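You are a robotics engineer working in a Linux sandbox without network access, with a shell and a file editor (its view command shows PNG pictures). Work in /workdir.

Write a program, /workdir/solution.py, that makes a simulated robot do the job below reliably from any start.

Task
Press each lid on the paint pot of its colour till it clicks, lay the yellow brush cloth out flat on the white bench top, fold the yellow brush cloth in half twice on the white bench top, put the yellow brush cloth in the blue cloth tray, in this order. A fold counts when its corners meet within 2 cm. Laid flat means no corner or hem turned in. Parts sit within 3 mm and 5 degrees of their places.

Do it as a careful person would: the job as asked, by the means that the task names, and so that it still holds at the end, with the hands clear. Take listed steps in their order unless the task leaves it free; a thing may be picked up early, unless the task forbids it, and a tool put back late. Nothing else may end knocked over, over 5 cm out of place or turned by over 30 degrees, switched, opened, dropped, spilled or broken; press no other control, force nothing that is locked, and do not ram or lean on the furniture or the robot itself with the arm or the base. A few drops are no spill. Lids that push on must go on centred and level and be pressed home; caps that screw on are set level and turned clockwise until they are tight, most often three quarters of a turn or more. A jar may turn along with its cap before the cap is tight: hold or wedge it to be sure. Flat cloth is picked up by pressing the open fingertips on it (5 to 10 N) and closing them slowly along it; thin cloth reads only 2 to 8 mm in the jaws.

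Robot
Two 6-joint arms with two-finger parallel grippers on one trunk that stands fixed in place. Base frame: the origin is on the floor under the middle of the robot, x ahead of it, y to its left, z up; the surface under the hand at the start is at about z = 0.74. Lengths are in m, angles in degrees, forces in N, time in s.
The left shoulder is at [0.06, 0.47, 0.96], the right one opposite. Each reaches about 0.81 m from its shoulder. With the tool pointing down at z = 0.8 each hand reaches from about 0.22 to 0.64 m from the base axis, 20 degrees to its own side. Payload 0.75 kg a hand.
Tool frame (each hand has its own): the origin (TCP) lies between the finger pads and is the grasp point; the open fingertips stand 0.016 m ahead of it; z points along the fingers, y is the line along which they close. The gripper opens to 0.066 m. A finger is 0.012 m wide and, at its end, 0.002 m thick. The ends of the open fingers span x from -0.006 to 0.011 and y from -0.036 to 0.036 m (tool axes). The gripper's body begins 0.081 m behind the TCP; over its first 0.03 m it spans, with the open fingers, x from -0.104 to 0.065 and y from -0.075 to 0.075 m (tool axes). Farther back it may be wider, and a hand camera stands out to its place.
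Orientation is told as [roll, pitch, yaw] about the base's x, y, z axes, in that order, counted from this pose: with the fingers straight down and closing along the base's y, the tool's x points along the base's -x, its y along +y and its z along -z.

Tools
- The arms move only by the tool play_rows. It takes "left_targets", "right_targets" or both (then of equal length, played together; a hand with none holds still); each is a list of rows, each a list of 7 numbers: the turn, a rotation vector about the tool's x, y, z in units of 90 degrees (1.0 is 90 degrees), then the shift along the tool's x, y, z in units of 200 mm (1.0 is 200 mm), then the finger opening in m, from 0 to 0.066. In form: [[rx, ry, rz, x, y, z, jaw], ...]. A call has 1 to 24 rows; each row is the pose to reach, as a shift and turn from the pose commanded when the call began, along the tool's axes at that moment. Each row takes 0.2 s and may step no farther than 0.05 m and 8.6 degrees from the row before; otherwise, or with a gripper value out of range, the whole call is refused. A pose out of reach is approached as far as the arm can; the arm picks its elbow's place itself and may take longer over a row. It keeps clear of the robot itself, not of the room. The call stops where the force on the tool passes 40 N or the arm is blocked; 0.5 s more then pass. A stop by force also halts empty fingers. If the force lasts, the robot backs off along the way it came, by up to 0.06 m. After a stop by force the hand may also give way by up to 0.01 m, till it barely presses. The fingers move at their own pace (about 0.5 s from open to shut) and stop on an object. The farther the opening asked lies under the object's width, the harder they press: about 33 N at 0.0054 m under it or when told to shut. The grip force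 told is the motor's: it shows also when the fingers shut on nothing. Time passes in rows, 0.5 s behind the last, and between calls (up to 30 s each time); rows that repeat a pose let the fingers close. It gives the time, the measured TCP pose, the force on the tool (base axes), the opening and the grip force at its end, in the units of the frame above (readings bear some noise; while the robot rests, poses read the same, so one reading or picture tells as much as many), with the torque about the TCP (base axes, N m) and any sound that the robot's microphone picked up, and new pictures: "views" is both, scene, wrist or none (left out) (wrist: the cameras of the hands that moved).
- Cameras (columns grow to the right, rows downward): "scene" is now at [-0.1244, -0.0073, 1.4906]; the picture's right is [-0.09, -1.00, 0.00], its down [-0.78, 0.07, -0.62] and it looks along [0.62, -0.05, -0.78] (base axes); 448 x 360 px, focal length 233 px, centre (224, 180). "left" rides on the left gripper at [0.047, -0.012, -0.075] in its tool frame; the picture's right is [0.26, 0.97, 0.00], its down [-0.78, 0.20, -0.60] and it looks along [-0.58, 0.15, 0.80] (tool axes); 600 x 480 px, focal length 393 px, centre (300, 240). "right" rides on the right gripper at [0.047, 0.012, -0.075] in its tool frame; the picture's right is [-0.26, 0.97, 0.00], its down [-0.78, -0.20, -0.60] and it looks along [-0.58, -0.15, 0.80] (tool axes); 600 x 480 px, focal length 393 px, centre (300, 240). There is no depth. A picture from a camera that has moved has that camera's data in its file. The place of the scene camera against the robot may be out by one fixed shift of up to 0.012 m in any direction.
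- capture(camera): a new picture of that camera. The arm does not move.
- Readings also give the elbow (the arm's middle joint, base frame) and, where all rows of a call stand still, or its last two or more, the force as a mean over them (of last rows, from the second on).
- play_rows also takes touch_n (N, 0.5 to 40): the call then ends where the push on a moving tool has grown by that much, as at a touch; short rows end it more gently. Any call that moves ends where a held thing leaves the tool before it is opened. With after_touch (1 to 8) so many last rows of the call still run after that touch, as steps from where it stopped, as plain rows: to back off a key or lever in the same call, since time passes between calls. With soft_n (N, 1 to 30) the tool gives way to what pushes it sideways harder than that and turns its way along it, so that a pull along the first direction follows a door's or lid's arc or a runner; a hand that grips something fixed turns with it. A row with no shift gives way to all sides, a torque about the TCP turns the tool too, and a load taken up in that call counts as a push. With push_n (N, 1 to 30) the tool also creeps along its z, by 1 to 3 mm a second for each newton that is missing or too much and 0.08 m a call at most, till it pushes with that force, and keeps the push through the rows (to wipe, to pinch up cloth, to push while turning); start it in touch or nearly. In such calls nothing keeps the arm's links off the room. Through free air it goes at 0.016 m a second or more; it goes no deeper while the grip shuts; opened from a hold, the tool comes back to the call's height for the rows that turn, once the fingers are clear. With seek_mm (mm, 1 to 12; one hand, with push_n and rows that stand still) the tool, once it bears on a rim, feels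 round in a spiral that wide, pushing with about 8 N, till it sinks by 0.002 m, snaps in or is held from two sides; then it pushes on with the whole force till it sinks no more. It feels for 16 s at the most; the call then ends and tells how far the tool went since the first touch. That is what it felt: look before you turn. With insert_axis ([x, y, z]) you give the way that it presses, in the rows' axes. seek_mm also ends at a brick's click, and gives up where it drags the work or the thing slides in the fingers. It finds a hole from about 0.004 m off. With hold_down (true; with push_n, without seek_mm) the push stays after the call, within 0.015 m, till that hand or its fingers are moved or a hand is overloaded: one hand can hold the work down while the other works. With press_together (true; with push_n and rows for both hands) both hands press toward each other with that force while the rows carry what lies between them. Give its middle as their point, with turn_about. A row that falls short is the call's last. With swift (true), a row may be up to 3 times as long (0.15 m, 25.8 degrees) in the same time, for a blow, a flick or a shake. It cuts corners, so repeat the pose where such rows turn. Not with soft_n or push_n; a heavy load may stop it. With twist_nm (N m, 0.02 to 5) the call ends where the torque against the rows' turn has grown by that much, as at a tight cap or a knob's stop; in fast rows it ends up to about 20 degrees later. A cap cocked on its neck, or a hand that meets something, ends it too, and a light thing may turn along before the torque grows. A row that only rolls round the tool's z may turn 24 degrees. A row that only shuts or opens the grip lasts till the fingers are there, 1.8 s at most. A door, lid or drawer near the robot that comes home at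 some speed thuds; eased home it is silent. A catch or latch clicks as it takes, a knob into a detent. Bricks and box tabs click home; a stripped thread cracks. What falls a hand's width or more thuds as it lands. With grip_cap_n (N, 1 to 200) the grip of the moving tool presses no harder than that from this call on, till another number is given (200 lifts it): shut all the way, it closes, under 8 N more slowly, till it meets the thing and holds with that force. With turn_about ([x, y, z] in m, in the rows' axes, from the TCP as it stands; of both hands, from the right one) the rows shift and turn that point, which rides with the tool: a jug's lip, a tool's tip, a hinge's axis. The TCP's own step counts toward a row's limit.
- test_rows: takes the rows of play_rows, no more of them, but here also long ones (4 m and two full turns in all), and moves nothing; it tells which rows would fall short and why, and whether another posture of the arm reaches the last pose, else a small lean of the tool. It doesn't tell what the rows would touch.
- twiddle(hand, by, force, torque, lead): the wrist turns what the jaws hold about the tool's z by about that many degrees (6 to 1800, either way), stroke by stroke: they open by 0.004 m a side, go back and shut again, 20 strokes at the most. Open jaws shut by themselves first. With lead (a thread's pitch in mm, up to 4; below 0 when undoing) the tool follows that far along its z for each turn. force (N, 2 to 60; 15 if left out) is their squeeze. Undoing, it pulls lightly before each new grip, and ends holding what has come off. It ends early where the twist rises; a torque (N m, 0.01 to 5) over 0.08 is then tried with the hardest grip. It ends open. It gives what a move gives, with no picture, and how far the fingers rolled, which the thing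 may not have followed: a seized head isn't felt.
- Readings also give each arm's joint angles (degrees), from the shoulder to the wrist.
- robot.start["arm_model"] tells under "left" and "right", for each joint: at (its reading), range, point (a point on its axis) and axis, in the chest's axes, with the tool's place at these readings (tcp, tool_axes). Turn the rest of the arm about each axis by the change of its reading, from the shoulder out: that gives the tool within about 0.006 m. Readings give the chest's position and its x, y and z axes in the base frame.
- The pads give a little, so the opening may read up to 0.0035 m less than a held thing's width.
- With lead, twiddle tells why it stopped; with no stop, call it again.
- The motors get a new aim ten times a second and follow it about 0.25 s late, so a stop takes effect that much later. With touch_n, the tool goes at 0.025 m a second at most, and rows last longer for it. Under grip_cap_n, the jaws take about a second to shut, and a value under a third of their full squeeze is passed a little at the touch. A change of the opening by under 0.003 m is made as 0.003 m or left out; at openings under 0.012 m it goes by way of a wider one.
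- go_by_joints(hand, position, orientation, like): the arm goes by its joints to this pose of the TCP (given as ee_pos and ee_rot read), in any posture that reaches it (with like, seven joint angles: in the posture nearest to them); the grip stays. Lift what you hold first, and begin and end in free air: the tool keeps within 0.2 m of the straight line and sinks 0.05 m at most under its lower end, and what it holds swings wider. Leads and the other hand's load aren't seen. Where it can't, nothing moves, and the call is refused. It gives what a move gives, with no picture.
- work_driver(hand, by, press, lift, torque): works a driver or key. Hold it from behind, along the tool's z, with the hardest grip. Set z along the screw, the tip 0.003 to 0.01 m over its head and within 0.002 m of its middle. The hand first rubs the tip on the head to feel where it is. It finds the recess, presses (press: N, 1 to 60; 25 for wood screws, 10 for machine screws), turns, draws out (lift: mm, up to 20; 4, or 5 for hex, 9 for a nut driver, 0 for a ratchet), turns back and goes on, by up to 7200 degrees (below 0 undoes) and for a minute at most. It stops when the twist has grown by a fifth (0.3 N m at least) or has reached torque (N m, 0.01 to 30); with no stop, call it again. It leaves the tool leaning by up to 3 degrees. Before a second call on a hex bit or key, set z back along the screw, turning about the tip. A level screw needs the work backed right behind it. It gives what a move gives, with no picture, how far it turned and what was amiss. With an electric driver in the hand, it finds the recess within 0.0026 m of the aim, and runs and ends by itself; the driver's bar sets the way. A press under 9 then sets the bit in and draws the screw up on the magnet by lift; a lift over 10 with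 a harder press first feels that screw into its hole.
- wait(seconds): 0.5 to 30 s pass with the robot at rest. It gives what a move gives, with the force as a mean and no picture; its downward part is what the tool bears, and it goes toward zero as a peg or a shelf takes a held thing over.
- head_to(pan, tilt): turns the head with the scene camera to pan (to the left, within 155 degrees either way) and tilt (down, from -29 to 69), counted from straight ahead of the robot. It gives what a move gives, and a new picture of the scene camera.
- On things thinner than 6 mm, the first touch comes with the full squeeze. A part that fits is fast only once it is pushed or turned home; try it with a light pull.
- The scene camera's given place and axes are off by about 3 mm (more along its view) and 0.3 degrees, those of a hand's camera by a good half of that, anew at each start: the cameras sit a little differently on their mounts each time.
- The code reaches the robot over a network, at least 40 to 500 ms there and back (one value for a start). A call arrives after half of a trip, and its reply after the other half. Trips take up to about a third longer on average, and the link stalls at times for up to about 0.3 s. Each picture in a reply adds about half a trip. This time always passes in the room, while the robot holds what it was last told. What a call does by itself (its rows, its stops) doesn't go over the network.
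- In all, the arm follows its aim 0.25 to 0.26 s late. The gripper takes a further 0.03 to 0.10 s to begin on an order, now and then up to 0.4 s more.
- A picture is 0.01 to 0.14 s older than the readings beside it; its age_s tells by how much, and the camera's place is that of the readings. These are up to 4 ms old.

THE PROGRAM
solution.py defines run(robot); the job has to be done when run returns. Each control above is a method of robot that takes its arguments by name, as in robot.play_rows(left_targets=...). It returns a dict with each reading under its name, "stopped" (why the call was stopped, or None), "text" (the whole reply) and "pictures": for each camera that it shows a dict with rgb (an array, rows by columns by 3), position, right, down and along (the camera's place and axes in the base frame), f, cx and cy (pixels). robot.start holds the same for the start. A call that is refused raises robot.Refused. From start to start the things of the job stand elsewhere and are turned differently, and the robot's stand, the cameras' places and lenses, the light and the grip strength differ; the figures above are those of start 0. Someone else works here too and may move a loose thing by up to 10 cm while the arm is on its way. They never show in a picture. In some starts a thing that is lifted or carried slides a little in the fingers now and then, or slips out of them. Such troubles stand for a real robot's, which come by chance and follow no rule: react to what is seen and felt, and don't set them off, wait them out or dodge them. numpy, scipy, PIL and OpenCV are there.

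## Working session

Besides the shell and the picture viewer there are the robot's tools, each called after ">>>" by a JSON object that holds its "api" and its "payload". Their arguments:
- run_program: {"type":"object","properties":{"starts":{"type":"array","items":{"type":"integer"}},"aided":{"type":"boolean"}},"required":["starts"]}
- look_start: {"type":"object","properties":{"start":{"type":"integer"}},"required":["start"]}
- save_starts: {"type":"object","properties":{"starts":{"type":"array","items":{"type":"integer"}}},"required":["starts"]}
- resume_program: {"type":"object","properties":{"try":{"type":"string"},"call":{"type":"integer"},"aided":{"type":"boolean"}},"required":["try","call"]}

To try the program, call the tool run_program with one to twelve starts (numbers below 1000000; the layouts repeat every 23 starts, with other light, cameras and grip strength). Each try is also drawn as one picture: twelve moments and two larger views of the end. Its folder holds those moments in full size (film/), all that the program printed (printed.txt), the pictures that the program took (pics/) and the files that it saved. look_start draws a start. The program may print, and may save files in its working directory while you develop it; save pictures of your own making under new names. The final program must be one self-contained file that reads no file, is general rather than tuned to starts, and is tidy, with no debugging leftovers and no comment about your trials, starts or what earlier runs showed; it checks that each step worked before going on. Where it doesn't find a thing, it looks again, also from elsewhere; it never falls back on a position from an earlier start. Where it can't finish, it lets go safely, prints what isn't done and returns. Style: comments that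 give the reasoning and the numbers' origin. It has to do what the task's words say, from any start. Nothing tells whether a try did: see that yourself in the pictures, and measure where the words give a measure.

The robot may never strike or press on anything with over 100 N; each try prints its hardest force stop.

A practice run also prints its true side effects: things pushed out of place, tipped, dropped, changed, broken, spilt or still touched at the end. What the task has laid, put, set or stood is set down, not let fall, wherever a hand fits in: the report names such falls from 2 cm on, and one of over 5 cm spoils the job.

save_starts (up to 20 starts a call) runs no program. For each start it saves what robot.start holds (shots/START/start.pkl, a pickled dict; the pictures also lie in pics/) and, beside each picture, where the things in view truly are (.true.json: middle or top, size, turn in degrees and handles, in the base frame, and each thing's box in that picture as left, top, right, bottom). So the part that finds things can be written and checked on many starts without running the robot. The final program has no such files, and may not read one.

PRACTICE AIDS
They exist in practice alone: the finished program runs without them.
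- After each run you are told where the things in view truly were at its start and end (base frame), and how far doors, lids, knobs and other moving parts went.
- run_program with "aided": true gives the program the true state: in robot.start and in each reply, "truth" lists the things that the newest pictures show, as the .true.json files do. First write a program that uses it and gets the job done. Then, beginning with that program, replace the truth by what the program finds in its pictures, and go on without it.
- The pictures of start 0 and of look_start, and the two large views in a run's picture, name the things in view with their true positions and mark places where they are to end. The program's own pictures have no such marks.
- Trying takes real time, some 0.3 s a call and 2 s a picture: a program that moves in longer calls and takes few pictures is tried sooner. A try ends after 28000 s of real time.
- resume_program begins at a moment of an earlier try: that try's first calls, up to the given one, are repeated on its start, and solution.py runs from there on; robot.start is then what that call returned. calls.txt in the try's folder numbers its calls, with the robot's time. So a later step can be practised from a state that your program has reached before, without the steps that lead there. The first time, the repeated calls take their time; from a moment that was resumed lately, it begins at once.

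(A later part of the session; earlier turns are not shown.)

```bash
cd /workdir; cat src/50_see.py src/52_outline.py src/55_hold.py
```

```text
# ---------------------------------------------------------------- seeing the cloth and the room for it

PLAN = Grid(0.16, 0.86, -0.8, 0.6, 0.002)
CLOTH_LEVEL = BENCH_Z + 0.002


def is_wood(colours):
    """Blue lies 0.11 to 0.27 under red and green on the board and 0.03 at most on the bench;
    unlike on a green lid, red is about as strong as green."""
    red, green, blue = colours.transpose(2, 0, 1)
    return (np.minimum(red, green) - blue > 0.065 * (red + 0.03)) & (red > 0.9 * green)


def is_blue(colours):
    """Blue leads red by 0.25 of its own strength or more on the tray, and by 0.05 at most on the bench."""
    return colours[..., 2] - colours[..., 0] > 0.17 * (colours.max(-1) + 0.08)


def largest(mask):
    labels, count = ndimage.label(mask)
    return labels == 1 + np.bincount(labels.ravel())[1:].argmax() if count else mask


def cloth_pixels(picture, lead=0.28):
    """Where a picture shows cloth, and where the black robot hides what is behind.
    Red's lead over blue is 0.3 to 0.75 of it on the cloth, and about 0.2 on wood. Green lies
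    0.66 to 1 of the way from blue to red on the cloth, 0.6 on wood and 0.5 on cork; it may
    pass red where that is overexposed."""
    red, green, blue = blur(picture.tinted(), 1.0).transpose(2, 0, 1)
    hue = (green - blue) / np.maximum(red - blue, 0.01)
    yellow = (hue > 0.63) & ((hue < 1.2) | (picture.smooth()[..., 0] > 245))
    cloth = (np.maximum(red, green) - blue > lead * (red + 0.05)) & yellow & (picture.hidden() < 0.5)
    cloth = shrink(grow(shrink(cloth, 1), 3), 2)
    dark = np.maximum(np.maximum(red, green), blue) < 0.2
    return cloth, (picture.hidden() > 0.5) | (grow(shrink(dark, 3), 6) & ~cloth)


def cloth_plan(pictures, level=CLOTH_LEVEL, lead=0.28):
    """On the plan: where all the pictures that see a place show cloth, and what they see."""
    cloth, seen = np.ones(PLAN.shape, bool), np.zeros(PLAN.shape, bool)
    for picture in pictures:
        yellow, hidden = cloth_pixels(picture, lead)
        shows = picture.from_above(~hidden, PLAN, level) > 0.99
        cloth &= ~shows | (picture.from_above(yellow, PLAN, level) > 0.5)
        seen |= shows
    return cloth & seen, seen


def joint_plan(pictures, scene):
    """The hands' pictures give the outline. The coarser scene picture, shifted to agree with them, fills
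    in what they don't see, and slopes that are bleached from where they look."""
    (cloth, seen), rough = cloth_plan(pictures), largest(cloth_plan([scene])[0])
    if (cloth & rough).any():
        shift = np.argwhere(largest(cloth)).mean(0) - np.argwhere(rough & seen).mean(0)
        rough = ndimage.shift(rough, shift.clip(-12, 12).round(), order=0)
    pale = cloth_plan(pictures, lead=0.1)[0]
    return cloth | (rough & ~seen) | (pale & grow(shrink(pale & ~cloth, 1), 2) & grow(rough, 2))


def spots(mask):
    return PLAN.points(np.argwhere(mask)[:, ::-1])


def way_in(points, tip):
    return unit(points[norm(points - tip) < 0.05].mean(0) - tip)


def tip_of(points, direction):
    """The end of these points in a direction, and the way from there into the cloth."""
    reach = points @ direction
    tip = points[(reach > reach.max() - 0.002) & (norm(points - points[reach.argmax()]) < 0.02)].mean(0)
    return tip, way_in(points, tip)


def box_in(pictures, test, level, within):
    """Corners of the rectangle round the largest patch, between these two y, whose colour passes
    `test` in any of the pictures (glare may bleach it in the others); None if there is none."""
    places = PLAN.everywhere(level)
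    mask = np.zeros(PLAN.shape, bool)
    for picture in pictures:
        cloth, hidden = cloth_pixels(picture)
        passes = test(blur(picture.balanced(), 1.0)) & ~hidden & ~grow(cloth, 4)
        mask |= (picture.from_above(passes, PLAN, level) > 0.5) & (unit(places - picture.position)[..., 2] < -0.45)
    mask &= (places[..., 1] > within[0]) & (places[..., 1] < within[1])
    patch = largest(grow(shrink(mask, 3), 3))   # drops fringes and thin paint marks
    if patch.sum() * PLAN.step ** 2 < 0.005:
        return None
    return PLAN.points(cv2.boxPoints(cv2.minAreaRect(np.argwhere(patch)[:, ::-1].astype(np.float32))))


def has_size(corners, size, tolerance):
    return corners is not None and max(abs(np.sort(norm(np.diff(corners[:3], axis=0))) - size)) < tolerance


LONG, SHORT = 0.415, 0.294   # the cloth's sides, measured in pictures of it lying flat
AHEAD, LEFT = heading(0), heading(90)


class Corner:
    """A corner of the outline, from lines fitted to the two edges that meet in it."""

    def __init__(self, outline, outward):
        self.point = tip_of(outline.points, outward)[0] + 0.002 * outward
        self.clean = False
        away = outline.border - self.point
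        near = (norm(away) > 0.025) & (norm(away) < 0.1)
        normals, offsets, rough = [], [], 0.0
        for side in (1, -1):
            points = outline.border[near & (side * np.cross(outward, away)[:, 2] > 0), :2]
            if len(points) < 8:
                return
            normal = np.linalg.svd(points - points.mean(0))[2][1]
            normals.append(normal * np.sign(normal @ outward[:2]))
            offsets.append((points @ normals[-1]).mean() + PLAN.step / 2)
            rough = max(rough, (points @ normal).std())
        meeting = at_height(np.linalg.lstsq(normals, offsets, rcond=0.1)[0], BENCH_Z)
        # A flat corner is square within 9 degrees, its edges are straight within 2.8 mm, and they meet
        # within 9 mm of its tip, which blur rounds off. The smallest tuck takes off 12 mm.
        square = abs(normals[0] @ normals[1]) < np.sin(np.radians(12))
        self.clean = square and rough < 0.0032 and abs((meeting - self.point) @ outward) < 0.0108
        if self.clean:
            self.point = meeting - 0.003 * outward


class Outline:
    """The cloth as it lies, from above."""

    def __init__(self, mask):
        self.mask = ndimage.binary_fill_holes(largest(mask))
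        self.points = spots(self.mask)
        if len(self.points) < 500:
            raise Setback("the cloth isn't seen")
        self.depth = ndimage.distance_transform_edt(self.mask)[self.mask] * PLAN.step   # of each point
        self.border = self.points[self.depth < 1.2 * PLAN.step]
        self.share = len(self.points) * PLAN.step ** 2 / (LONG * SHORT)   # of the cloth's whole area
        box = cv2.boxPoints(cv2.minAreaRect(self.points[:, :2].astype(np.float32)))
        self.yaw = wrap(bearing(box[1] - box[0]), 90)
        self.ahead, self.across = heading(self.yaw), heading(self.yaw + 90)
        self.size = np.array([np.ptp(self.points @ way) for way in (self.ahead, self.across)]) + PLAN.step
        # Keys are (end, side): near -1 or far 1, right -1 or left 1.
        self.corners = {(end, side): Corner(self, unit(end * self.ahead + side * self.across))
                        for end in (-1, 1) for side in (1, -1)}

    def corner(self, end, side):
        return self.corners[end, side].point

    def widest(self):
        return self.points[self.depth.argmax()]

    def tips(self):
        """Its pointed places, sharpest first, each with the way into the cloth. Round a free
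        corner a quarter of a circle is cloth, round the end of a fold a third or more."""
        circle = disc(0.024 / PLAN.step).astype(np.float32)
        share = np.where(self.mask, cv2.filter2D(self.mask.astype(np.float32), -1, circle / circle.sum()), 1)
        sharp = (share == ndimage.minimum_filter(share, 25)) & (share < 0.36)
        return [(tip, way_in(self.points, tip)) for tip in spots(sharp)[share[sharp].argsort()]]

    def chord(self, through, along, width=0.02):
        """The two ends of the cloth on a line, averaged over a band this wide."""
        offsets = self.points - through
        aside, ends = offsets @ np.cross(UP, along), []
        for line in np.arange(-width / 2, width / 2, 0.004) + 0.002:
            reach = offsets[abs(aside - line) < 0.002] @ along
            if len(reach):
                ends.append([reach.min(), reach.max()])
        if not ends:
            raise Setback("the cloth is out of shape")
        return through + np.outer(np.mean(ends, axis=0), along)

    def width(self, end):
        return norm(self.corner(end, 1) - self.corner(end, -1))

    def clean_end(self, end):
        """Whether the near or far end is a whole short side with both its corners."""
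        return self.corners[end, 1].clean and self.corners[end, -1].clean and abs(self.width(end) - SHORT) < 0.022

    def is_flat(self):
        """A hem that is turned in by a finger's width already costs 4 % of the area."""
        whole = all(norm(self.corner(1, side) - self.corner(-1, side)) > LONG - 0.014 for side in (1, -1))
        return whole and self.clean_end(1) and self.clean_end(-1) and self.share > 0.97


# ---------------------------------------------------------------- handling cloth

OVER_ALL = 0.83   # fingertips at this height clear the pots and the heaped cloth


def facing(arm, point, lean=0.0, aside=0.0):
    """Tool axes with fingers and camera turned outward, toward `point`."""
    way = arm.outward(point) + aside
    return tool_axes(way, lean, way)


def side_on(arm, inward):
    """Closing along x, so that the jaws lie in the plane of a cloth that hangs between the hands,
    with the fingers leaning toward the other hand."""
    return tool_axes(-90 * arm.sign, inward, -90 * arm.sign)


def on_bench(point, axes):
    """Fingertip position at which the lowest edge of the leaning fingertips touches `point`."""
    edge = np.interp(-axes[2, 0], [-0.1, 0.1], [-0.006, 0.011])
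    return at_height(point, BENCH_Z + 0.001) - edge * axes[:, 0]


def grips(arm, point, yaws, leans=(0, 5, 10, -10, 15, -15, 20, -20, 25, 30, 35, 40, 45)):
    """The poses for pinching at `point`, the most upright first. The hand leans only about
    its closing line, so that both fingertips touch."""
    for lean, yaw in itertools.product(leans, yaws):
        axes = tool_axes(yaw, lean, yaw)
        if arm.can(on_bench(point, axes), axes):
            yield on_bench(point, axes), axes


def first(poses):
    for pose in poses:
        return pose
    raise Setback("the cloth is out of reach")


def grip_along(arm, point, closing, **options):
    """The pose that closes along this direction at `point`, with the camera looking outward."""
    outward = arm.outward(point)
    yaw = outward + wrap(bearing(closing) + 90 - outward, 180)
    return first(pose for off in (0, 6, -6, 12, -12, 20, -20) for pose in grips(arm, point, [yaw + off], **options))


def holding(arm, least=0.00015):
    """Shut on nothing the jaws read 0, on a mere edge some tenths of a mm, on a layer 1 to 2 mm."""
    return arm.jaw == 0 and arm.width > least


def still_held(*arms):
    if not all(map(holding, arms)):
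        raise Setback("the cloth isn't in the fingers")


def hover(rig, holds, jaw):
    """Bring the fingertips just over the poses {arm: (position, axes)}."""
    rig.move({arm: [Way(at_height(arm.aimed[0], max(arm.aimed[0][2], OVER_ALL))),
                    Way(at_height(position, OVER_ALL), axes, jaw), Way(position + 0.02 * UP)]
              for arm, (position, axes) in holds.items()})
    rig.settle(*holds, within=0.0015)


def pinch(rig, holds, force=7.0, opening=OPEN, toward=None):
    """Press the open fingertips on the cloth and shut them slowly, pressing 2 N harder as the cloth
    gathers. It is too stiff to buckle over less than about 5 cm, so the jaws open wide. With `toward`
    ({arm: direction}) the hands follow their jaws, so that the finger on that side stands still."""
    hover(rig, holds, opening)
    rig.move({arm: [Way(position), Way(push=-force * UP)] for arm, (position, _) in holds.items()}, speed=0.04)
    slide = {arm: opening / 2 * unit(at_height(axes[:, 1], 0)) * np.sign(axes[:, 1] @ toward[arm]) if toward else 0
             for arm, (_, axes) in holds.items()}
    count = int(round(opening / 0.006))
    # The arm follows its aim one row later than the jaws do.
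    rig.move({arm: [Way(position + min(1, (k + 1) / count) * slide[arm], jaw=opening * (1 - k / count),
                        push=-(force + 2 * k / count) * UP) for k in range(count + 1)]
              for arm, (position, _) in holds.items()})
    rig.move({arm: [Way(push=0 * UP), Way(position + slide[arm] + 0.015 * UP)]
              for arm, (position, _) in holds.items()}, speed=0.05)


def stroke(arm, room, choices):
    """Poses along the first of these strokes (from, to) that a hand can make. It leans only where
    it must, for a leaning hand's camera comes as low as the pots."""
    for start, end in choices:
        paths = [[next(grips(arm, point, [yaw]), None) for point in np.linspace(start, end, 4)]
                 for yaw in arm.outward((start + end) / 2) + np.array([0, 30, -30, 60, -60])]
        paths = [path for path in paths if all(path)]
        if paths and (room is None or room.is_clear(np.linspace(start, end, 12), 0.03)):
            return min(paths, key=lambda path: max(axes[2, 2] for _, axes in path))
    raise Setback("the cloth is out of reach")


def drag(rig, strokes, force=5.0):
    """Slide the cloth under shut fingertips, which grip it better than the bench does."""
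    hover(rig, {arm: path[0] for arm, path in strokes.items()}, 0.004)
    rig.move({arm: [Way(path[0][0]), Way(push=-force * UP), *(Way(*pose) for pose in path[1:]),
                    Way(push=0 * UP), Way(path[-1][0] + 0.02 * UP)] for arm, path in strokes.items()}, speed=0.06)


def abreast(rig, apart, inward=15.0):
    """A stance: for each hand its place from the middle between them, and its axes."""
    return {arm: (arm.sign * apart / 2 * LEFT, side_on(arm, inward)) for arm in rig.arms}


def turned(stance, rotation):
    return {arm: (rotation @ offset, rotation @ axes) for arm, (offset, axes) in stance.items()}


def lead(rig, *stations, **options):
    """Lead the hands through stations of (middle, stance)."""
    rig.move({arm: [Way(np.array(middle) + stance[arm][0], stance[arm][1]) for middle, stance in stations]
              for arm in stations[0][1]}, **options)


def lay(rig, stance, start, end, length, level=BENCH_Z):
    """Lower a cloth that hangs by `length`, so that it lands at `start` and trails behind the hands.
    Their path bulges (a superellipse of power 1.4), which draws the part that has landed taut."""
    start, end = at_height(start, level), at_height(end, level)
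    path = [(start + (end - start) * max(1 - share ** 1.4, 0) ** (1 / 1.4) + share * length * UP, stance)
            for share in (1 + 0.03 / length, 1, 0.95, 0.85, 0.7, 0.5, 0.3, 0.16)]
    lead(rig, path[0])
    rig.wait(1)
    still_held(*stance)
    lead(rig, *path[1:], speed=0.12)


def lift_off(rig, *arms, jaw=0.03):
    """Open, and draw the fingers back along their own length."""
    rig.move({arm: [Way(jaw=jaw), Way(arm.aimed[0] - 0.05 * arm.aimed[1][:, 2])] for arm in arms}, speed=0.1)
    rig.move({arm: [Way(at_height(arm.aimed[0], max(arm.aimed[0][2], 0.88)), jaw=OPEN)] for arm in arms})


def put_down(rig, lane):
    """Lay whatever the hands hold in the lane, and take them away."""
    holders = [arm for arm in rig.arms if holding(arm)]
    with suppress(Setback):
        if len(holders) == 2:
            stance = abreast(rig, 0.2, 20)
            lead(rig, ([0.4, lane, 1.05], stance), ([0.48, lane, 0.8], stance))
        elif holders:
            arm = holders[0]
            park(rig, rig.other(arm))
            # Its tail lands first and stays clear of the heap, to be picked up by again.
            rig.rise(arm, 1.0)
            rig.swing(arm, [0.33, lane, 1.23], facing(arm, [0.33, lane]))
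            rig.go(arm, [0.52, lane + 0.02 * arm.sign, 0.79], facing(arm, [0.52, lane], 10))
    with suppress(Setback):
        rig.open(*rig.arms)
    for arm in rig.arms * 2:   # one may be in the other's way at first
        with suppress(Setback):
            park(rig, arm)


def look_at_cloth(rig, lane):
    """Each hand's fingers hide a part that the other sees; the scene camera fills in the rest."""
    rig.move({arm: [Way(at_height(arm.aimed[0], max(arm.aimed[0][2], 0.9)), jaw=OPEN)] for arm in rig.arms})
    for arm in sorted(rig.arms, key=lambda arm: -arm.sign * (arm.aimed[0][1] - lane)):
        rig.swing(arm, [0.38, lane + arm.sign * 0.3, 1.04], side_on(arm, -10))
    rig.wait()
    return Outline(joint_plan([rig.look(arm) for arm in rig.arms], rig.look()))
```

```bash
cd /workdir; cat src/57_room.py src/60_unfold.py src/70_flat.py
```

```text
# ---------------------------------------------------------------- room on the bench
# The cloth is spread in a lane between the board and the tray that is hardly wider than itself.
# What stands in that lane is slid aside, and put back at the end.

PITCH, STRIP_END = 0.06, 0.03   # from pot to pot, and from an end pot's middle to the strip's end
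BOARD_LEVEL, BOARD_LENGTH = 0.749, 0.26
TRAY_FLOOR, TRAY_RIM, TRAY_SIZE = 0.744, 0.764, np.array([0.23, 0.29])


def uncover_pots(rig):
    """Find lids and pots, after dragging the heaped cloth off the strip if it lies on it.
    Returns them, and the pictures."""
    for drags_left in (3, 2, 1, 0):
        pictures = survey(rig)
        lids, pots = lids_and_pots(pictures)
        with suppress(Setback):
            outline = look_at_cloth(rig, -0.05)
            # A pot that doesn't show may be under the cloth, next to one that does.
            reach = 0.028 + PITCH * (len(pots) < len(COLOURS))
            if drags_left and any(norm((outline.points - pot.top)[:, :2]).min() < reach for pot in pots.values()):
                drag(rig, {rig.right: stroke(rig.right, None, [(outline.widest(), outline.widest() - 0.07 * LEFT)])})
                park(rig, rig.right)
                continue
        park(rig, rig.right)
        return lids, pots, pictures


def board_edge(rig, pictures):
    """The y of the board's right edge; if no board shows from anywhere, none is in the way."""
    for aside in (-0.06, 0.04, None):
        board = box_in(pictures, is_wood, BOARD_LEVEL, (-0.1, 0.55))
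        if aside is None or board is not None and abs(np.ptp(board[:, 1]) - BOARD_LENGTH) < 0.04:
            return np.inf if board is None else board[:, 1].min()
        pictures = pictures + survey(rig, aside)
        park(rig, rig.left)


class Tray:
    """The tray, as the right hand sees it from the front and from the left."""

    def __init__(self, rig):
        arm, self.pictures = rig.right, []
        for hand in rig.arms:
            park(rig, hand)
        corners = box_in([rig.look()], is_blue, TRAY_RIM, (-0.8, 0.0))
        for yaws in ((0, -90), (-45, 45), (60, -20)):
            middle = at_height(arm.aimed[0] + 0.12 * AHEAD if corners is None else corners.mean(0), 1.04)
            # The camera looks past the fingers at what lies 0.2 m ahead of them.
            self.pictures += look_from(rig, arm, [(middle - 0.19 * heading(yaw), tool_axes(yaw, -10, yaw)) for yaw in yaws])
            corners = box_in(self.pictures, is_blue, TRAY_RIM, (-0.8, 0.0))
            if has_size(corners, TRAY_SIZE, 0.03):
                break
        else:
            raise Setback("the tray isn't seen")
        self.middle, self.left_end = corners.mean(0), corners[:, 1].max()
        short = min(np.diff(corners[:3], axis=0), key=norm)
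        self.rightward = unit(short) * -np.sign(short[1])   # along its short sides

    def inside(self, points):
        """How far points lie inside the rim; below 0 outside."""
        offsets = (points - self.middle) @ np.array([self.rightward, np.cross(UP, self.rightward)]).T
        return (TRAY_SIZE / 2 - abs(offsets)).min(-1)

    def push(self, rig, distance):
        """Slide it to the right, or back, by its right wall; two spread fingertips keep it from turning."""
        arm, way = rig.right, np.sign(distance) * self.rightward
        wall = at_height(self.middle + TRAY_SIZE[0] / 2 * self.rightward, TRAY_FLOOR + 0.008)
        rig.travel(arm, wall - 0.03 * way, tool_axes(bearing(-self.rightward)), OVER_ALL, OPEN)
        end = wall + (abs(distance) - 0.01) * way   # the fingers' and the wall's thickness
        rig.move({arm: [Way(end), Way(end - 0.01 * way), Way(at_height(end - 0.01 * way, OVER_ALL))]}, speed=0.04)


class Room:
    """The lane, and what has been moved to make it."""

    def __init__(self, pots, board):
        self.pots, self.board = pots, board
        self.strip_shift = np.zeros(3)
        self.tray = self.tray_home = None

    @property
    def strip_end(self):
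        return min(pot.top[1] for pot in self.pots.values()) - STRIP_END

    @property
    def left(self):
        return min(self.board, self.strip_end)

    @property
    def lane(self):
        """The y of its middle. It leaves 3 cm beside the cloth, whose left edge the right hand has to reach."""
        return min(self.left - SHORT / 2 - 0.03, -0.085)

    def is_clear(self, points, margin=0.015):
        """Whether fingertips along these points stay off the strip and the tray's rim."""
        off_pots = all(norm((points - pot.top)[:, :2]).min() > 0.045 for pot in self.pots.values())
        return off_pots and abs(self.tray.inside(points)).min() > margin

    def slide_strip(self, rig, shift):
        """Lead it by a lid near its middle; lifting by 1 mm spares the board the arm's weight."""
        arm = rig.left
        colour, pot = sorted(self.pots.items(), key=lambda item: item[1].top[1])[-2]
        park(rig, rig.right)
        for _ in range(3):
            lid = measure_lid(rig, arm, colour, Round(LID, pot.top + LID_SINK * pot.axis, pot.axis))
            if lid and grip_lid(rig, arm, lid, np.eye(3), -90, self.pots.values(), 0.001) is not None:
                break
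        else:
            raise Setback("the strip of pots couldn't be moved")
        start = arm.position
        rig.shift(arm, shift, speed=0.05)
        moved = at_height(arm.position - start, 0) * holds_lid(arm)
        let_go(rig, arm)
        park(rig, arm)
        self.strip_shift += moved
        for pot in self.pots.values():
            pot.top = pot.top + moved

    def clear(self, rig):
        if self.board - 0.2 < self.strip_end < self.board - 0.02:
            # Along itself till it ends with the board, and 1 cm in from the board's far edge.
            self.slide_strip(rig, (self.board + 0.005 - self.strip_end) * LEFT - 0.01 * AHEAD)
        for pushes_left in (2, 1, 0):
            try:
                self.tray = Tray(rig)
            except Setback:
                if self.tray is None:
                    raise
                return   # the cloth lies over it
            self.tray_home = self.tray.middle if self.tray_home is None else self.tray_home
            lack = self.tray.left_end - (self.lane - SHORT / 2 - 0.055)
            if lack < 0.012 or not pushes_left:
                return
            self.tray.push(rig, lack)

    def restore(self, rig):
        """Slide back what has come 3 cm or more off its place."""
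        if norm(self.strip_shift) > 0.03:   # 1 cm short, for it may have been about to tip off the board
            self.slide_strip(rig, 0.01 * unit(self.strip_shift) - self.strip_shift)
        for _ in range(2):
            off = 0.0 if self.tray is None else (self.tray.middle - self.tray_home) @ self.tray.rightward
            if off > 0.03:
                self.tray.push(rig, 0.005 - off)
                self.tray = Tray(rig)


# ---------------------------------------------------------------- from a heap to the corners of a short side

TAIL_LEVEL = 0.89                      # a level hand at this height clears the pots
HANG = np.array([0.45, -0.03, 1.37])   # both hands reach under this, and the cloth hangs free
DIAGONAL = 0.41                        # opposite corners hang 0.43 m or more apart, neighbours 0.39 at most
# Ways to offer the jaws to a hanging corner. They grip only over the last 2.5 cm of the fingers.
OFFERS = ((0, 0.016, 0.025), (40, 0.014, 0.033), (0, 0.006, 0.038), (-30, 0.014, 0.033))


def corner_grips(arm, tip, inward):
    """The poses that close along a corner's diagonal, the outer finger on its very tip."""
    point = tip + (OPEN / 2 + 0.004) * inward
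    outward = arm.outward(point)
    yaw = outward + wrap(bearing(inward) + 90 - outward, 180)
    return grips(arm, point, yaw + np.array([0, 15, -15, 30, -30]))


def pick_up(rig, outline, room, attempt):
    """Pinch the heap at one of its sharpest tips, which mostly are corners of the cloth, or else well
    inside it; later attempts try other places first. Returns the arm that holds it."""
    inner = outline.points[np.argsort(-outline.depth)[:2000:200]]
    places = outline.tips()[:2] + [(point - OPEN / 2 * way, way) for point in inner for way in (AHEAD, LEFT)]
    for tip, inward in places[(0, 0, 2, 1)[attempt % 4]:]:
        for arm in rig.arms if tip[1] > 0.03 else rig.arms[::-1]:
            pose = next(corner_grips(arm, tip, inward), None)
            if pose and room.is_clear(pose[0] + np.outer(np.linspace(-0.035, 0.035, 5), pose[1][:, 1])):
                park(rig, rig.other(arm))
                pinch(rig, {arm: pose})
                still_held(arm)
                return arm
    raise Setback("the cloth is out of reach")


def lowest_ray(picture):
    """The ray to the lowest point of the hanging cloth, or None if that is hidden."""
    pixels = np.argwhere(largest(cloth_pixels(picture)[0]))[:, ::-1]
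    if len(pixels) < 300:
        return None
    rays = unit(picture.rays(pixels))
    lowest = rays[:, 2] < rays[:, 2].min() + 0.004
    u, v = pixels[lowest].mean(0).round().astype(int)
    if grow(np.pad(picture.hidden(), 1, constant_values=1), 5)[v + 1, u + 1]:
        return None
    return unit(rays[lowest].mean(0))


def tail_view(arm, tail, aside):
    """The pose from which the camera, under the fingers, is level with `tail`."""
    aside *= -arm.sign
    return tail - 0.19 * heading(arm.outward(tail) + aside), facing(arm, tail, 68, aside)


def sight_tail(rig, arm):
    """The line from this hand's camera to the cloth's lowest point, if that shows."""
    picture = rig.look(arm)
    ray = lowest_ray(picture)
    return [] if ray is None else [(picture.position, ray)]


def meeting_point(lines, top):
    """Where the lines of sight meet; if they don't tell, straight under `top`."""
    if not lines:
        raise Setback("the hanging cloth isn't seen")
    across = [np.eye(3) - np.outer(ray, ray) for _, ray in lines] + [0.002 * np.diag([1, 1, 0])]
    through = [origin for origin, _ in lines] + [top]
    return np.linalg.solve(sum(across), sum(a @ p for a, p in zip(across, through)))


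def hang(rig, arm, height):
    position = at_height(HANG, height)
    rig.go(arm, position, facing(arm, position), speed=0.2)
    still_held(arm)


def take_tail(rig, holder, aside, within, overlap):
    """With the other hand, grip the lowest point of the cloth that hangs from `holder`: `within` behind
    the fingertips and `overlap` past them. Returns how far that point is from the holder's fingertips."""
    arm = rig.other(holder)
    lines = sight_tail(rig, arm)
    while not lines and holder.position[2] > 1.15:   # a short tail hangs above the picture
        hang(rig, holder, holder.position[2] - 0.13)
        lines = sight_tail(rig, arm)
    tail = meeting_point(lines, holder.position)
    hang(rig, holder, min(HANG[2], holder.position[2] + TAIL_LEVEL - tail[2]))
    tail[2] = TAIL_LEVEL
    lines = []
    for angle in (0, aside) if aside else (28, 0):
        rig.go(arm, *tail_view(arm, tail, angle))
        lines += sight_tail(rig, arm)
    tail = meeting_point(lines, holder.position)
    length = norm(tail - holder.position)
    if tail[2] < TAIL_LEVEL - 0.04:
        raise Setback("the cloth hangs too low")
    # Fingers that come from the side push the cloth away, so it is lowered in between them.
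    way = heading(arm.outward(tail) - arm.sign * aside)
    under = tail - 0.022 * UP + within * way
    rig.move({arm: [Way(under - 0.12 * way, facing(arm, tail, 80, -arm.sign * aside), OPEN), Way(under)]})
    rig.shift(holder, -(0.022 + overlap) * UP, speed=0.1)
    rig.go(arm, jaw=0.0)
    return length


def side_by_side(rig, holder, length, lane):
    """Bring up the hand that has just taken the tail, with slack in the cloth."""
    arm, half = rig.other(holder), np.clip(0.35 * length, 0.045, 0.105)
    places = {hand: np.array([HANG[0], lane + hand.sign * half, 1.03]) for hand in rig.arms}
    rig.move({arm: [Way(places[arm], facing(arm, places[arm], 80))],
              holder: [Way(places[holder] + half * UP, facing(holder, places[holder]))]}, 0.2)
    return places


def hand_over(rig, holder, length, lane):
    """Leave the cloth to the hand that has taken its tail."""
    arm = rig.other(holder)
    places = side_by_side(rig, holder, length, lane)
    if length > 0.27:
        # Cloth that falls on the pots snags there, so it is let go of high up, if it is
        # long enough for the other hand to turn its fingers down first.
        rig.swing(arm, places[arm] + 0.12 * UP, facing(arm, places[arm], 20))
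        rig.move({hand: [Way(places[hand] + 0.3 * UP, facing(hand, places[hand]))] for hand in rig.arms}, 0.2)
    still_held(arm)
    rig.go(holder, jaw=OPEN)
    rig.go(holder, [0.36, 0.3 * holder.sign, 1.2], tool_axes(), speed=0.2)
    if length <= 0.27:
        rig.swing(arm, places[arm] + 0.15 * UP, facing(arm, places[arm], 20))
    hang(rig, arm, HANG[2])
    park(rig, holder)


def hold_diagonal(rig, holder, lane):
    """From a hold anywhere on the cloth to two opposite corners: the lowest point of a hanging
    cloth is a corner, and the lowest under a corner is the opposite one. Returns their distance."""
    rig.rise(holder, 1.0)
    hang(rig, holder, HANG[2])
    # The first hold may be on an edge, from which the cloth hangs almost as long as from a corner.
    for enough in (DIAGONAL + 0.03, DIAGONAL, DIAGONAL, DIAGONAL):
        arm = rig.other(holder)
        view = tail_view(arm, at_height(HANG, TAIL_LEVEL + 0.025), 0)
        rig.swing(arm, *view)   # the wrist has to bend the other way, which it can only by its joints
        rig.wait()
        for aside, within, overlap in OFFERS:
            length = take_tail(rig, holder, aside, within, overlap)
            if holding(arm, 0.0006):
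                break
            rig.move({arm: [Way(jaw=OPEN), Way(*tail_view(arm, arm.aimed[0] + 0.04 * UP, aside)), Way(*view)]})
            rig.shift(holder, 0.05 * UP)
        else:
            raise Setback("the hanging corner escapes the fingers")
        if length > enough:
            places = side_by_side(rig, holder, length, lane)
            rig.swing(arm, places[arm] + 0.12 * UP, facing(arm, places[arm], 20))
            still_held(*rig.arms)
            return length
        hand_over(rig, holder, length, lane)
        holder = arm
    raise Setback("no two opposite corners were found")


def shake(rig, middle, apart, give):
    slack, taut = (middle, abreast(rig, apart - give, 25)), (middle, abreast(rig, apart, 25))
    lead(rig, taut)
    lead(rig, slack, taut, slack, taut, speed=0.7, swift=True)
    still_held(*rig.arms)


def lay_flaps(rig, length, lane):
    """The other two corners hang from the stretched diagonal as flaps. Trail them onto the bench.
    Returns the tip of the left one, which shares a short side with the left hand, and the way into it."""
    taut = abreast(rig, length)
    for _ in range(3):
        shake(rig, [0.4, lane, 1.06], length + 0.005, 0.2)
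        lead(rig, ([0.28, lane, 1.01], taut), ([0.52, lane, 0.84], taut))
        still_held(*rig.arms)
        points = spots(largest(cloth_plan([rig.look()])[0]))
        # By the cloth's proportions it lies 0.085 m left of the middle and trails by 0.1 m or more.
        flap = points[(abs(points[:, 1] - lane - 0.085) < 0.055) & (points[:, 0] < 0.5)]
        if len(flap) > 500:
            return tip_of(flap, -AHEAD)
    raise Setback("the cloth's free corners don't hang down")


def hold_short_side(rig, length, lane):
    """From the diagonal to the two ends of a short side."""
    tip, inward = lay_flaps(rig, length, lane)
    arm = rig.right
    # The corner that is let go of goes away from the flap, so as not to fall on it.
    rig.shift(arm, 0.06 * AHEAD + 0.06 * LEFT - 0.02 * UP)
    lift_off(rig, arm, jaw=OPEN)
    rig.go(rig.left, axes=side_on(rig.left, 35))
    for _ in range(3):
        position, axes = first(corner_grips(arm, tip, inward))
        rig.travel(arm, position - 0.15 * axes[:, 2] + 0.05 * axes[:, 0], axes, OVER_ALL, OPEN)
        points = spots(cloth_plan([rig.look(arm)])[0])
        points = points[norm(points - tip) < 0.08]
        if len(points) < 100:
            raise Setback("a corner isn't where it was")
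        tip, inward = tip_of(points, -inward)
        pinch(rig, {arm: first(corner_grips(arm, tip, inward))})
        if holding(arm, 0.0006):
            break
    still_held(*rig.arms)


# ---------------------------------------------------------------- laying the cloth flat

BENCH_EDGE = 0.21   # x of the bench's front edge
NEAR_EDGE = 0.268   # where the cloth's near edge is laid


def stretch(rig, middle):
    """Draw the hands apart till the cloth between them is taut; the soft wrists then give by
    about 3 mm for each newton. Returns their distance."""
    for apart in np.arange(0.18, SHORT, 0.025):
        lead(rig, (middle, abreast(rig, apart, 25)), speed=0.2)
        span = norm(rig.left.position - rig.right.position)
        if span < apart - 0.008:
            break
    return span + 0.01


def lay_out(rig, lane):
    """Lift the held short side till the cloth hangs free, shake down what lies over it,
    lay the cloth from far to near, and let go of it at the bench's edge."""
    lead(rig, ([0.4, lane, 0.98], abreast(rig, 0.18, 25)), speed=0.2)
    apart = stretch(rig, [0.4, lane, 1.2])
    shake(rig, [0.4, lane, 1.2], apart + 0.01, 0.11)
    stance = abreast(rig, apart)
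    lay(rig, stance, [0.675, lane], [0.27, lane], LONG - 0.05)
    lead(rig, ([0.232, lane, BENCH_Z + 0.02], turned(stance, turn(np.radians(28) * LEFT))), speed=0.08)
    lift_off(rig, *rig.arms, jaw=OPEN)


def take_near_end(rig, outline):
    """Pinch the hem at both near corners, the outer finger just on the cloth."""
    along = unit(outline.corner(-1, 1) - outline.corner(-1, -1))
    inward = np.cross(along, UP)
    points = {arm: outline.corner(-1, arm.sign) + (OPEN / 2 + 0.003) * inward - arm.sign * 0.014 * along
              for arm in rig.arms}
    deeper = max(0.0, ROBOT_FRONT + 0.078 - min(point[0] for point in points.values()))
    pinch(rig, {arm: grip_along(arm, points[arm] + deeper * inward, inward) for arm in rig.arms})
    still_held(*rig.arms)


def across_at(outline, x):
    """For each side, points of the cloth at this x, from its edge to its middle."""
    ys = outline.points[(abs(outline.points[:, 0] - x) < PLAN.step) & (outline.depth > 0.02), 1]
    if not len(ys):
        raise Setback("the cloth doesn't reach the bench's edge")
    return {1: np.linspace([x, ys.max(), 0], [x, ys.mean() + 0.06, 0], 4),
            -1: np.linspace([x, ys.min(), 0], [x, ys.mean() - 0.06, 0], 4)}


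def hang_over_edge(rig, outline, room):
    """Slide the near end over the bench's edge, where it hangs out straight. Two thirds of the
    cloth's length stay on top and hold it there. Returns how far it was moved."""
    far = min(outline.corner(1, side)[0] for side in (1, -1))
    total = max(far - (BENCH_EDGE + 2 / 3 * LONG), 0.0)
    count, moved = int(np.ceil(total / 0.1)), 0.0
    for _ in range(count):   # a longer piece would ruck up ahead of the fingers
        step = total / count
        points = across_at(outline, BENCH_EDGE + 0.02 + step + moved)
        drag(rig, {arm: stroke(arm, room, [(point - moved * AHEAD, point - (moved + step) * AHEAD)
                                           for point in points[arm.sign]]) for arm in rig.arms})
        moved += step
    return moved


def draw_back(rig, outline, room, moved):
    """Draw the cloth by its far corners to its place in the lane."""
    tips, lane = {side: outline.corner(1, side) - moved * AHEAD for side in (1, -1)}, room.lane
    along = unit(tips[1] - tips[-1])
    half = min(norm(tips[1] - tips[-1]), SHORT) / 2 + 0.003
    drag(rig, {arm: stroke(arm, room, [(tips[arm.sign] + back * np.cross(UP, along) - arm.sign * inset * along,
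                                        np.array([NEAR_EDGE + LONG - back, lane + arm.sign * (half - inset), 0]))
                                       for inset in (0.025, 0.05, 0.08) for back in (0.03, 0.045, 0.06, 0.08, 0.1)])
               for arm in rig.arms})


def is_ready(outline, lane):
    """Whether it lies flat, and in its place in the lane."""
    off = outline.points.mean(0)[:2] - [NEAR_EDGE + LONG / 2, lane]
    room_for_hands = min(outline.corner(-1, side)[0] for side in (1, -1)) > ROBOT_FRONT + 0.068
    return outline.is_flat() and abs(outline.yaw) < 8 and norm(off) < 0.035 and room_for_hands


def straighten(rig, outline, room):
    """Hang the rumpled near end over the edge and draw it back; once more if it alone is still at fault."""
    for _ in range(2):
        draw_back(rig, outline, room, hang_over_edge(rig, outline, room))
        outline = look_at_cloth(rig, room.lane)
        if outline.clean_end(-1) or not outline.clean_end(1):
            break
    return outline


def spread(rig, room, attempt):
    """One go at laying the cloth flat from however it lies. Returns its outline.

    Laid down by a short side, the trailing end comes out straight and the held end rumpled; that one is
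    then straightened over the bench's edge. A corner that was held twisted leaves a flap along the side;
    for that the cloth is taken by its near end and laid again. Creases that outlast this call for a new start."""
    lane = room.lane
    outline = look_at_cloth(rig, lane)
    if not outline.is_flat() or attempt % 3 == 2:
        hold_short_side(rig, hold_diagonal(rig, pick_up(rig, outline, room, attempt), lane), lane)
        for relays_left in (1, 0):
            lay_out(rig, lane)
            outline = look_at_cloth(rig, lane)
            if outline.share < 0.5:
                break
            outline = straighten(rig, outline, room)
            if outline.is_flat() or not relays_left or outline.width(-1) < SHORT - 0.04:
                break
            take_near_end(rig, outline)
    for _ in range(2):
        if outline.is_flat() and not is_ready(outline, lane):
            draw_back(rig, outline, room, 0.0)
            outline = look_at_cloth(rig, lane)
    if not is_ready(outline, lane):
        raise Setback("the cloth doesn't lie flat")
    return outline
```

```bash
cd /workdir; cat dev/x21.py dev/xe.py dev/xf.py; cat dev/x20.py | head -120; cat dev/trace.py; cat dev/sm
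```

```text
trace('')
did('fold_across fold_along')
def tap_test(rig,room):
    peek('flat'); o=own(); say('RAISED',mm(o[:,2]-BENCH_Z),'open',cloth()['lies_open'],'top',cloth()['top_z'])
    did=False
    for c in o[o[:,2]>BENCH_Z+.008]:
        arm=rig.left if c[1]>o[:,1].mean() else rig.right
        w=unit(at_height(o.mean(0)-c,0)); park(rig,rig.other(arm))
        with suppress(Setback):
            drag(rig,{arm:stroke(arm,None,[(c+.025*w,c-.012*w)])},2.5); did=True
    if did:
        out=look_at_cloth(rig,room.lane); say('TAPPED',mm(own()[:,2]-BENCH_Z),'open',cloth()['lies_open'],'top',cloth()['top_z']); return out
def main(robot):
    global INSET,PRESS,ABOVE,K_INSET,TRAY_END
    CAP[0]=2750
    rig=Rig(robot); quick_calibrate(rig); room=truth_room(rig); k=[0,1,2,5,6,9,11,12,14,15,16,22].index(layout()); cycle=0
    for attempt in range(20):
        n=k+5*cycle
        INSET=(.02,.05)[n%2]; PRESS=(0,6)[n//2%2]; ABOVE=.002; K_INSET=(.055,.08,.10)[n%3]; TRAY_END=(1,-1)[n//3%2]
        try:
            room.clear(rig); o=spread(rig,room,attempt)
            o=tap_test(rig,room) or o
            cycle+=1; say('VARIANT',layout(),'INSET',INSET,'PRESS',PRESS,'K',K_INSET,'END',TRAY_END)
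            begin_folds()
            o=fold_across(rig,o,room.lane); note('folded')
            F['stage']=2
            o=fold_along(rig,o,room); note('folded')
            try: put_in_tray(rig,o,room)
            finally: note('in tray')
        except Setback: pass
        except robot.Refused as e: say('REFUSED',e)
        put_down(rig,room.lane)
def cloth(): return PX.truth['yellow brush cloth']
def own(): return np.array(cloth()['own_corners'])
def dists():
    o=own(); return (1000*np.array([norm(o[i]-o[j]) for i,j in((0,1),(1,2),(2,3),(3,0),(0,2),(1,3))])).round()
def tstate():
    try: return ['open',cloth()['lies_open'],'d',dists(),'top',cloth()['top_z']]
    except KeyError: return []
def peek(t,hands=()):
    old=PX.__dict__.get('tag',''); PX.tag=t
    for a in hands: RIG[0].look(a)
    RIG[0].look(); PX.tag=old
def trect(t):
    c=np.array(t.get('centre',t.get('top'))); return np.array([c+i*heading(t['yaw'])*t['size'][0]/2+j*heading(t['yaw']+90)*t['size'][1]/2 for i,j in((1,1),(1,-1),(-1,-1),(-1,1))])
_lac=look_at_cloth
def look_at_cloth(rig,lane):
    old=PX.__dict__.get('tag',''); fr=traceback.extract_stack()[-2]; PX.tag=fr.name+':'+PX.__dict__.get('did',''); o=_lac(rig,lane)
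    say('OUT',PX.tag,'share %.2f'%o.share,(o.size*1000).round(),'yaw %.0f'%o.yaw,''.join(str(int(c.clean)) for c in o.corners.values()),'FLAT' if o.is_flat() else '',*tstate()); PX.tag=old; PX.did=''; return o
_pinch=pinch
def pinch(rig,holds,*a,**k):
    who=traceback.extract_stack()[-2].name
    _pinch(rig,holds,*a,**k); say('PINCH',who,[round(a.width*1000,1) for a in holds])
_init_s=Setback.__init__
def _sb(s,*a):
    _init_s(s,*a); st=[f.name for f in traceback.extract_stack()[:-1] if f.name not in('g','run','main','<module>','call')]
    say('SETBACK',*a,'<'.join(st[::-1][:5]))
Setback.__init__=_sb
def did(names):
    for name in names.split():
        def wrapf(f,name=name):
            def g(*a,**k):
                r=f(*a,**k); PX.did=name; return r
            return g
        globals()[name]=wrapf(globals()[name])
did('lay_out draw_back put_down')
_tt=take_tail
def take_tail(rig,holder,*a):
    PX.tag='tail'; r=_tt(rig,holder,*a); PX.tag=''; arm=rig.other(holder)
    try: d=[norm(own()-h.position).min() for h in(holder,)]
    except KeyError: d=''
    PX.tag='taken'; rig.look(arm); PX.tag=''
    say('TAIL',arm.side,a[0],'%.3f'%r,'w %.1f %.1f'%(holder.width*1000,arm.width*1000)); return r
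_lay=lay
def lay(rig,stance,start,end,length,*a):
    say('LAY w',[round(a.width*1000,1) for a in stance]); return _lay(rig,stance,start,end,length,*a)
_tray=Tray.__init__
def _tray2(s,rig):
    old=PX.__dict__.get('tag',''); PX.tag='tray'; _tray(s,rig); PX.tag=old; t=PX.truth.get('cloth tray')
    say('TRAY',s.middle[:2],'left %.3f'%s.left_end,'yaw %.0f'%(bearing(s.rightward)+90),len(s.pictures),*(['true',t['top'][:2],'%.3f'%trect(t)[:,1].max(),wrap(t['yaw']-90,180)] if t else []),*tstate())
Tray.__init__=_tray2
trace('lay_flaps')
def truth_room(rig):
    rig.look(); st=PX.truth['paint pot strip']
    pots={c:Round(POT,np.array(st['centre'])+[0,0,.017]+k*.0595*heading(st['yaw'])) for c,k in zip(COLOURS,(-1.5,-.5,.5,1.5))}
    return Room(pots,trect(PX.truth['paint pot board'])[:,1].min())

_go=Rig.go
def _go2(s,arm,*a,**k):
    if traceback.extract_stack()[-2].name=='take_tail' and k.get('jaw')==0.0: PX.tag='lowered'; s.look(arm)
    _go(s,arm,*a,**k)
Rig.go=_go2
TRAYS={0: [0.457, -0.447], 1: [0.461, -0.383], 2: [0.418, -0.507], 3: [0.431, -0.383], 4: [0.448, -0.339], 5: [0.449, -0.436], 6: [0.447, -0.472], 7: [0.453, -0.508], 8: [0.435, -0.346], 9: [0.421, -0.414], 10: [0.432, -0.369], 11: [0.461, -0.425], 12: [0.441, -0.393], 13: [0.452, -0.467], 14: [0.419, -0.444], 15: [0.428, -0.404], 16: [0.439, -0.505], 17: [0.418, -0.404], 18: [0.451, -0.487], 19: [0.448, -0.418], 20: [0.447, -0.302], 21: [0.454, -0.452], 22: [0.421, -0.439]}

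def layout(): return min(TRAYS,key=lambda s:norm(np.array(TRAYS[s])-PX.truth['cloth tray']['top'][:2]))
F={}
def mm(v): return (np.asarray(v)*1000).round().astype(int)
def note(t,hands=()):
    """corner offsets, in mm along x, y and height"""
    peek(t,hands); o=own(); I=F['I']; z=mm(o[I,2]-BENCH_Z)
    if F['stage']==1: say('F1',t,'L',mm(o[I[0]]-o[I[1]])[:2],'R',mm(o[I[2]]-o[I[3]])[:2],'z',z,'far',mm(o[I[1]][:2]),mm(o[I[3]][:2]))
    else: say('F2',t,*[mm(o[I[k]]-o[I[3]])[:2] for k in range(3)],'z',z,'max',dists().max(),'at',mm(o[I[3]][:2]),'open',cloth()['lies_open'],'top',cloth()['top_z'])
def begin_folds():
    peek('flat'); o=own(); c=o-o.mean(0)
    F['I']=[int(np.argmax(c@[e,s,0])) for e,s in((-1,1),(1,1),(-1,-1),(1,-1))]; F['stage']=1   # top L, bottom L, top R, bottom R
_te=take_edge
def take_edge(rig,edges,*a):
    o0=own(); pin=_te(rig,edges,*a); peek('pinched',edges); o=own()[F['I']]
    for arm,(p,w) in edges.items():
        near=norm(o-arm.position)<.13
        say('EDGE',arm.side,'pin %.3f'%pin,'from tip (in,aside,up)',*[mm((c-arm.position)@np.array([w,np.cross(UP,w),UP]).T) for c in o[near]])
    say('   moved',*[mm(v)[:2] for v in (own()-o0)[F['I']]]); return pin
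_fc=far_corners
def far_corners(rig,lane):
    PX.tag='ahead'; c=_fc(rig,lane); rig.look(); PX.tag=''; o=own()[F['I']]
    say('AHEAD',*[mm(v[:2]) for v in c.values()],'true',*[mm(v[:2]) for v in o[[1,3]]]); return c
_ro=roll_out
def roll_out(rig,places,way,layers):
    note('held',places); say('   tips',*[mm(a.position-BENCH_Z*UP) for a in places]); _ro(rig,places,way,layers)
_le=lay_edge
def lay_edge(rig,places,path):
    _le(rig,places,path)
trace('')
did('fold_across fold_along')
def fold_single(rig,outline,room):
    arm=rig.right; park(rig,rig.left)
    r,l=outline.chord(outline.points.mean(0),outline.across,.06); way=outline.across
    take_edge(rig,{arm:(r,way)},2)
    lay_edge(rig,{arm:(l,tool_axes(outline.yaw))},way,[(0.15,0.045),(0.35,0.08),(0.55,0.095),(0.75,0.08),(0.92,0.045),(1,0.011)])
    let_fall_open(rig,[arm],way)
    return look_at_cloth(rig,room.lane)
def tow(rig,outline,room,ahead):
    arm,tray=rig.right,room.tray; park(rig,rig.left); way=-outline.across
    edge=outline.chord(outline.points.mean(0)+ahead*outline.ahead,way,0.04)[1]
    take_edge(rig,{arm:(edge,-way)},4)
    start,end=at_height(arm.aimed[0],0),at_height(tray.middle+0.028*tray.rightward+ahead*np.cross(UP,tray.rightward),0); span=norm(end-start)
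    points=[start,start+0.3*span*way,end-0.45*span*tray.rightward,end]; ways=[]
    for t in np.linspace(0,1,11)[1:]:
        place=np.array([(1-t)**3,3*t*(1-t)**2,3*t*t*(1-t),t**3])@points; course=np.array([(1-t)**2,2*t*(1-t),t*t])@np.diff(points,axis=0)
        ways.append(Way(at_height(place,np.interp(norm(end-place),[0,0.05],[TRAY_FLOOR+0.012,TRAY_RIM+0.03])),tool_axes(bearing(course)+90)))
    rig.move({arm:ways[:6]},speed=.06); note('towing'); rig.move({arm:ways[6:]},speed=0.06); note('towed')
    open_ahead(rig,[arm],tray.rightward); lift_off(rig,arm,jaw=OPEN); room.tray=Tray(rig)
def correct(rig,room,force):
    o=own()[F['I']]; strokes={}
    for arm,t,b in((rig.left,o[0],o[1]),(rig.right,o[2],o[3])):
        e=at_height(b-t,0)
        if .008<norm(e)<.045 and t[2]<.755:
            p=t-.025*AHEAD-arm.sign*.025*LEFT; strokes[arm]=stroke(arm,room,[(p,p+e)])
    if strokes: say('CORRECT',[a.side for a in strokes],force); drag(rig,strokes,force); o=look_at_cloth(rig,room.lane); note('corrected'); return o
def main(robot):
    global PIN
    CAP[0]=2050
    rig=Rig(robot); quick_calibrate(rig); room=truth_room(rig); k=layout()
    PIN,second,third,force={0:(.052,2,'hang',3),1:(.04,2,'K',6),2:(.052,2,'K',3),5:(.052,1,'fold',6),6:(.04,2,'hang',3),9:(.052,2,'hang',6),11:(.04,1,'fold',3),
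        12:(.052,2,'K',6),14:(.052,2,'hang',3),15:(.052,1,'fold',6),16:(.04,2,'hang',3),22:(.052,2,'K',6)}[k]
    say('VARIANT',k,PIN,second,third,force)
    for attempt in range(9):
        try:
            room.clear(rig); o=spread(rig,room,attempt); break
        except Setback: put_down(rig,room.lane)
    begin_folds()
    o=fold_across(rig,o,room.lane); note('folded')
    with suppress(Setback): o=correct(rig,room,force) or o
    F['stage']=2
    o=(fold_along if second==2 else fold_single)(rig,o,room); note('folded')
    try:
        if third=='hang': put_in_tray(rig,o,room)
        else: tow(rig,o,room,.06 if third=='K' else 0)
    finally: note('in tray')
def short(r):
    if isinstance(r,Round): return '<%s top %s tilt %.0f s%.2f>'%('lid' if r.shape is LID else 'pot',fmt(r.top),r.tilt,r.score)
    if isinstance(r,dict): return '{'+' '.join('%s:%s'%(getattr(k,'side',k),short(v)) for k,v in r.items())+'}'
    if isinstance(r,(tuple,list)): return '('+' '.join(short(x) for x in r[:8])+')'
    if isinstance(r,np.ndarray) and r.size>12: return 'arr'
    if isinstance(r,Arm): return r.side
    if isinstance(r,Picture): return 'pic%d'%r.n
    s=fmt(r); return '.' if s.startswith('<') else s
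def trace(names,args=False):
    for name in names.split():
        def wrapf(f,name=name):
            def g(*a,**k):
                old=PX.__dict__.get('tag',''); PX.tag=name
                if args: say(name+'<-',short(a[1:]))
                r=f(*a,**k); PX.tag=old; say(name,'->',short(r)); return r
            return g
        globals()[name]=wrapf(globals()[name])
def truth_line(*names):
    try:
        RIG[0].look(); say('TRUTH',*[(n,PX.truth[n]['centre'],PX.truth[n].get('tilt')) for n in names if n in PX.truth])
    except Exception as e: say('no truth',e)
#!/bin/bash
# sm RUN starts... : short summaries
r=$1; shift; for s in "$@"; do echo "== $s"; grep -E "${RE:-OUT|etback|HUNG|Error}" /workdir/runs/${r}_start$s/log.txt | sed -E 's/\. / /g; s/\.\]/]/g; s/  +/ /g; s/^\[([0-9]+) ([0-9]+)\/[0-9]+\]/\1 \2s/; s/OUT //' | cut -c1-${N:-130}; done
```

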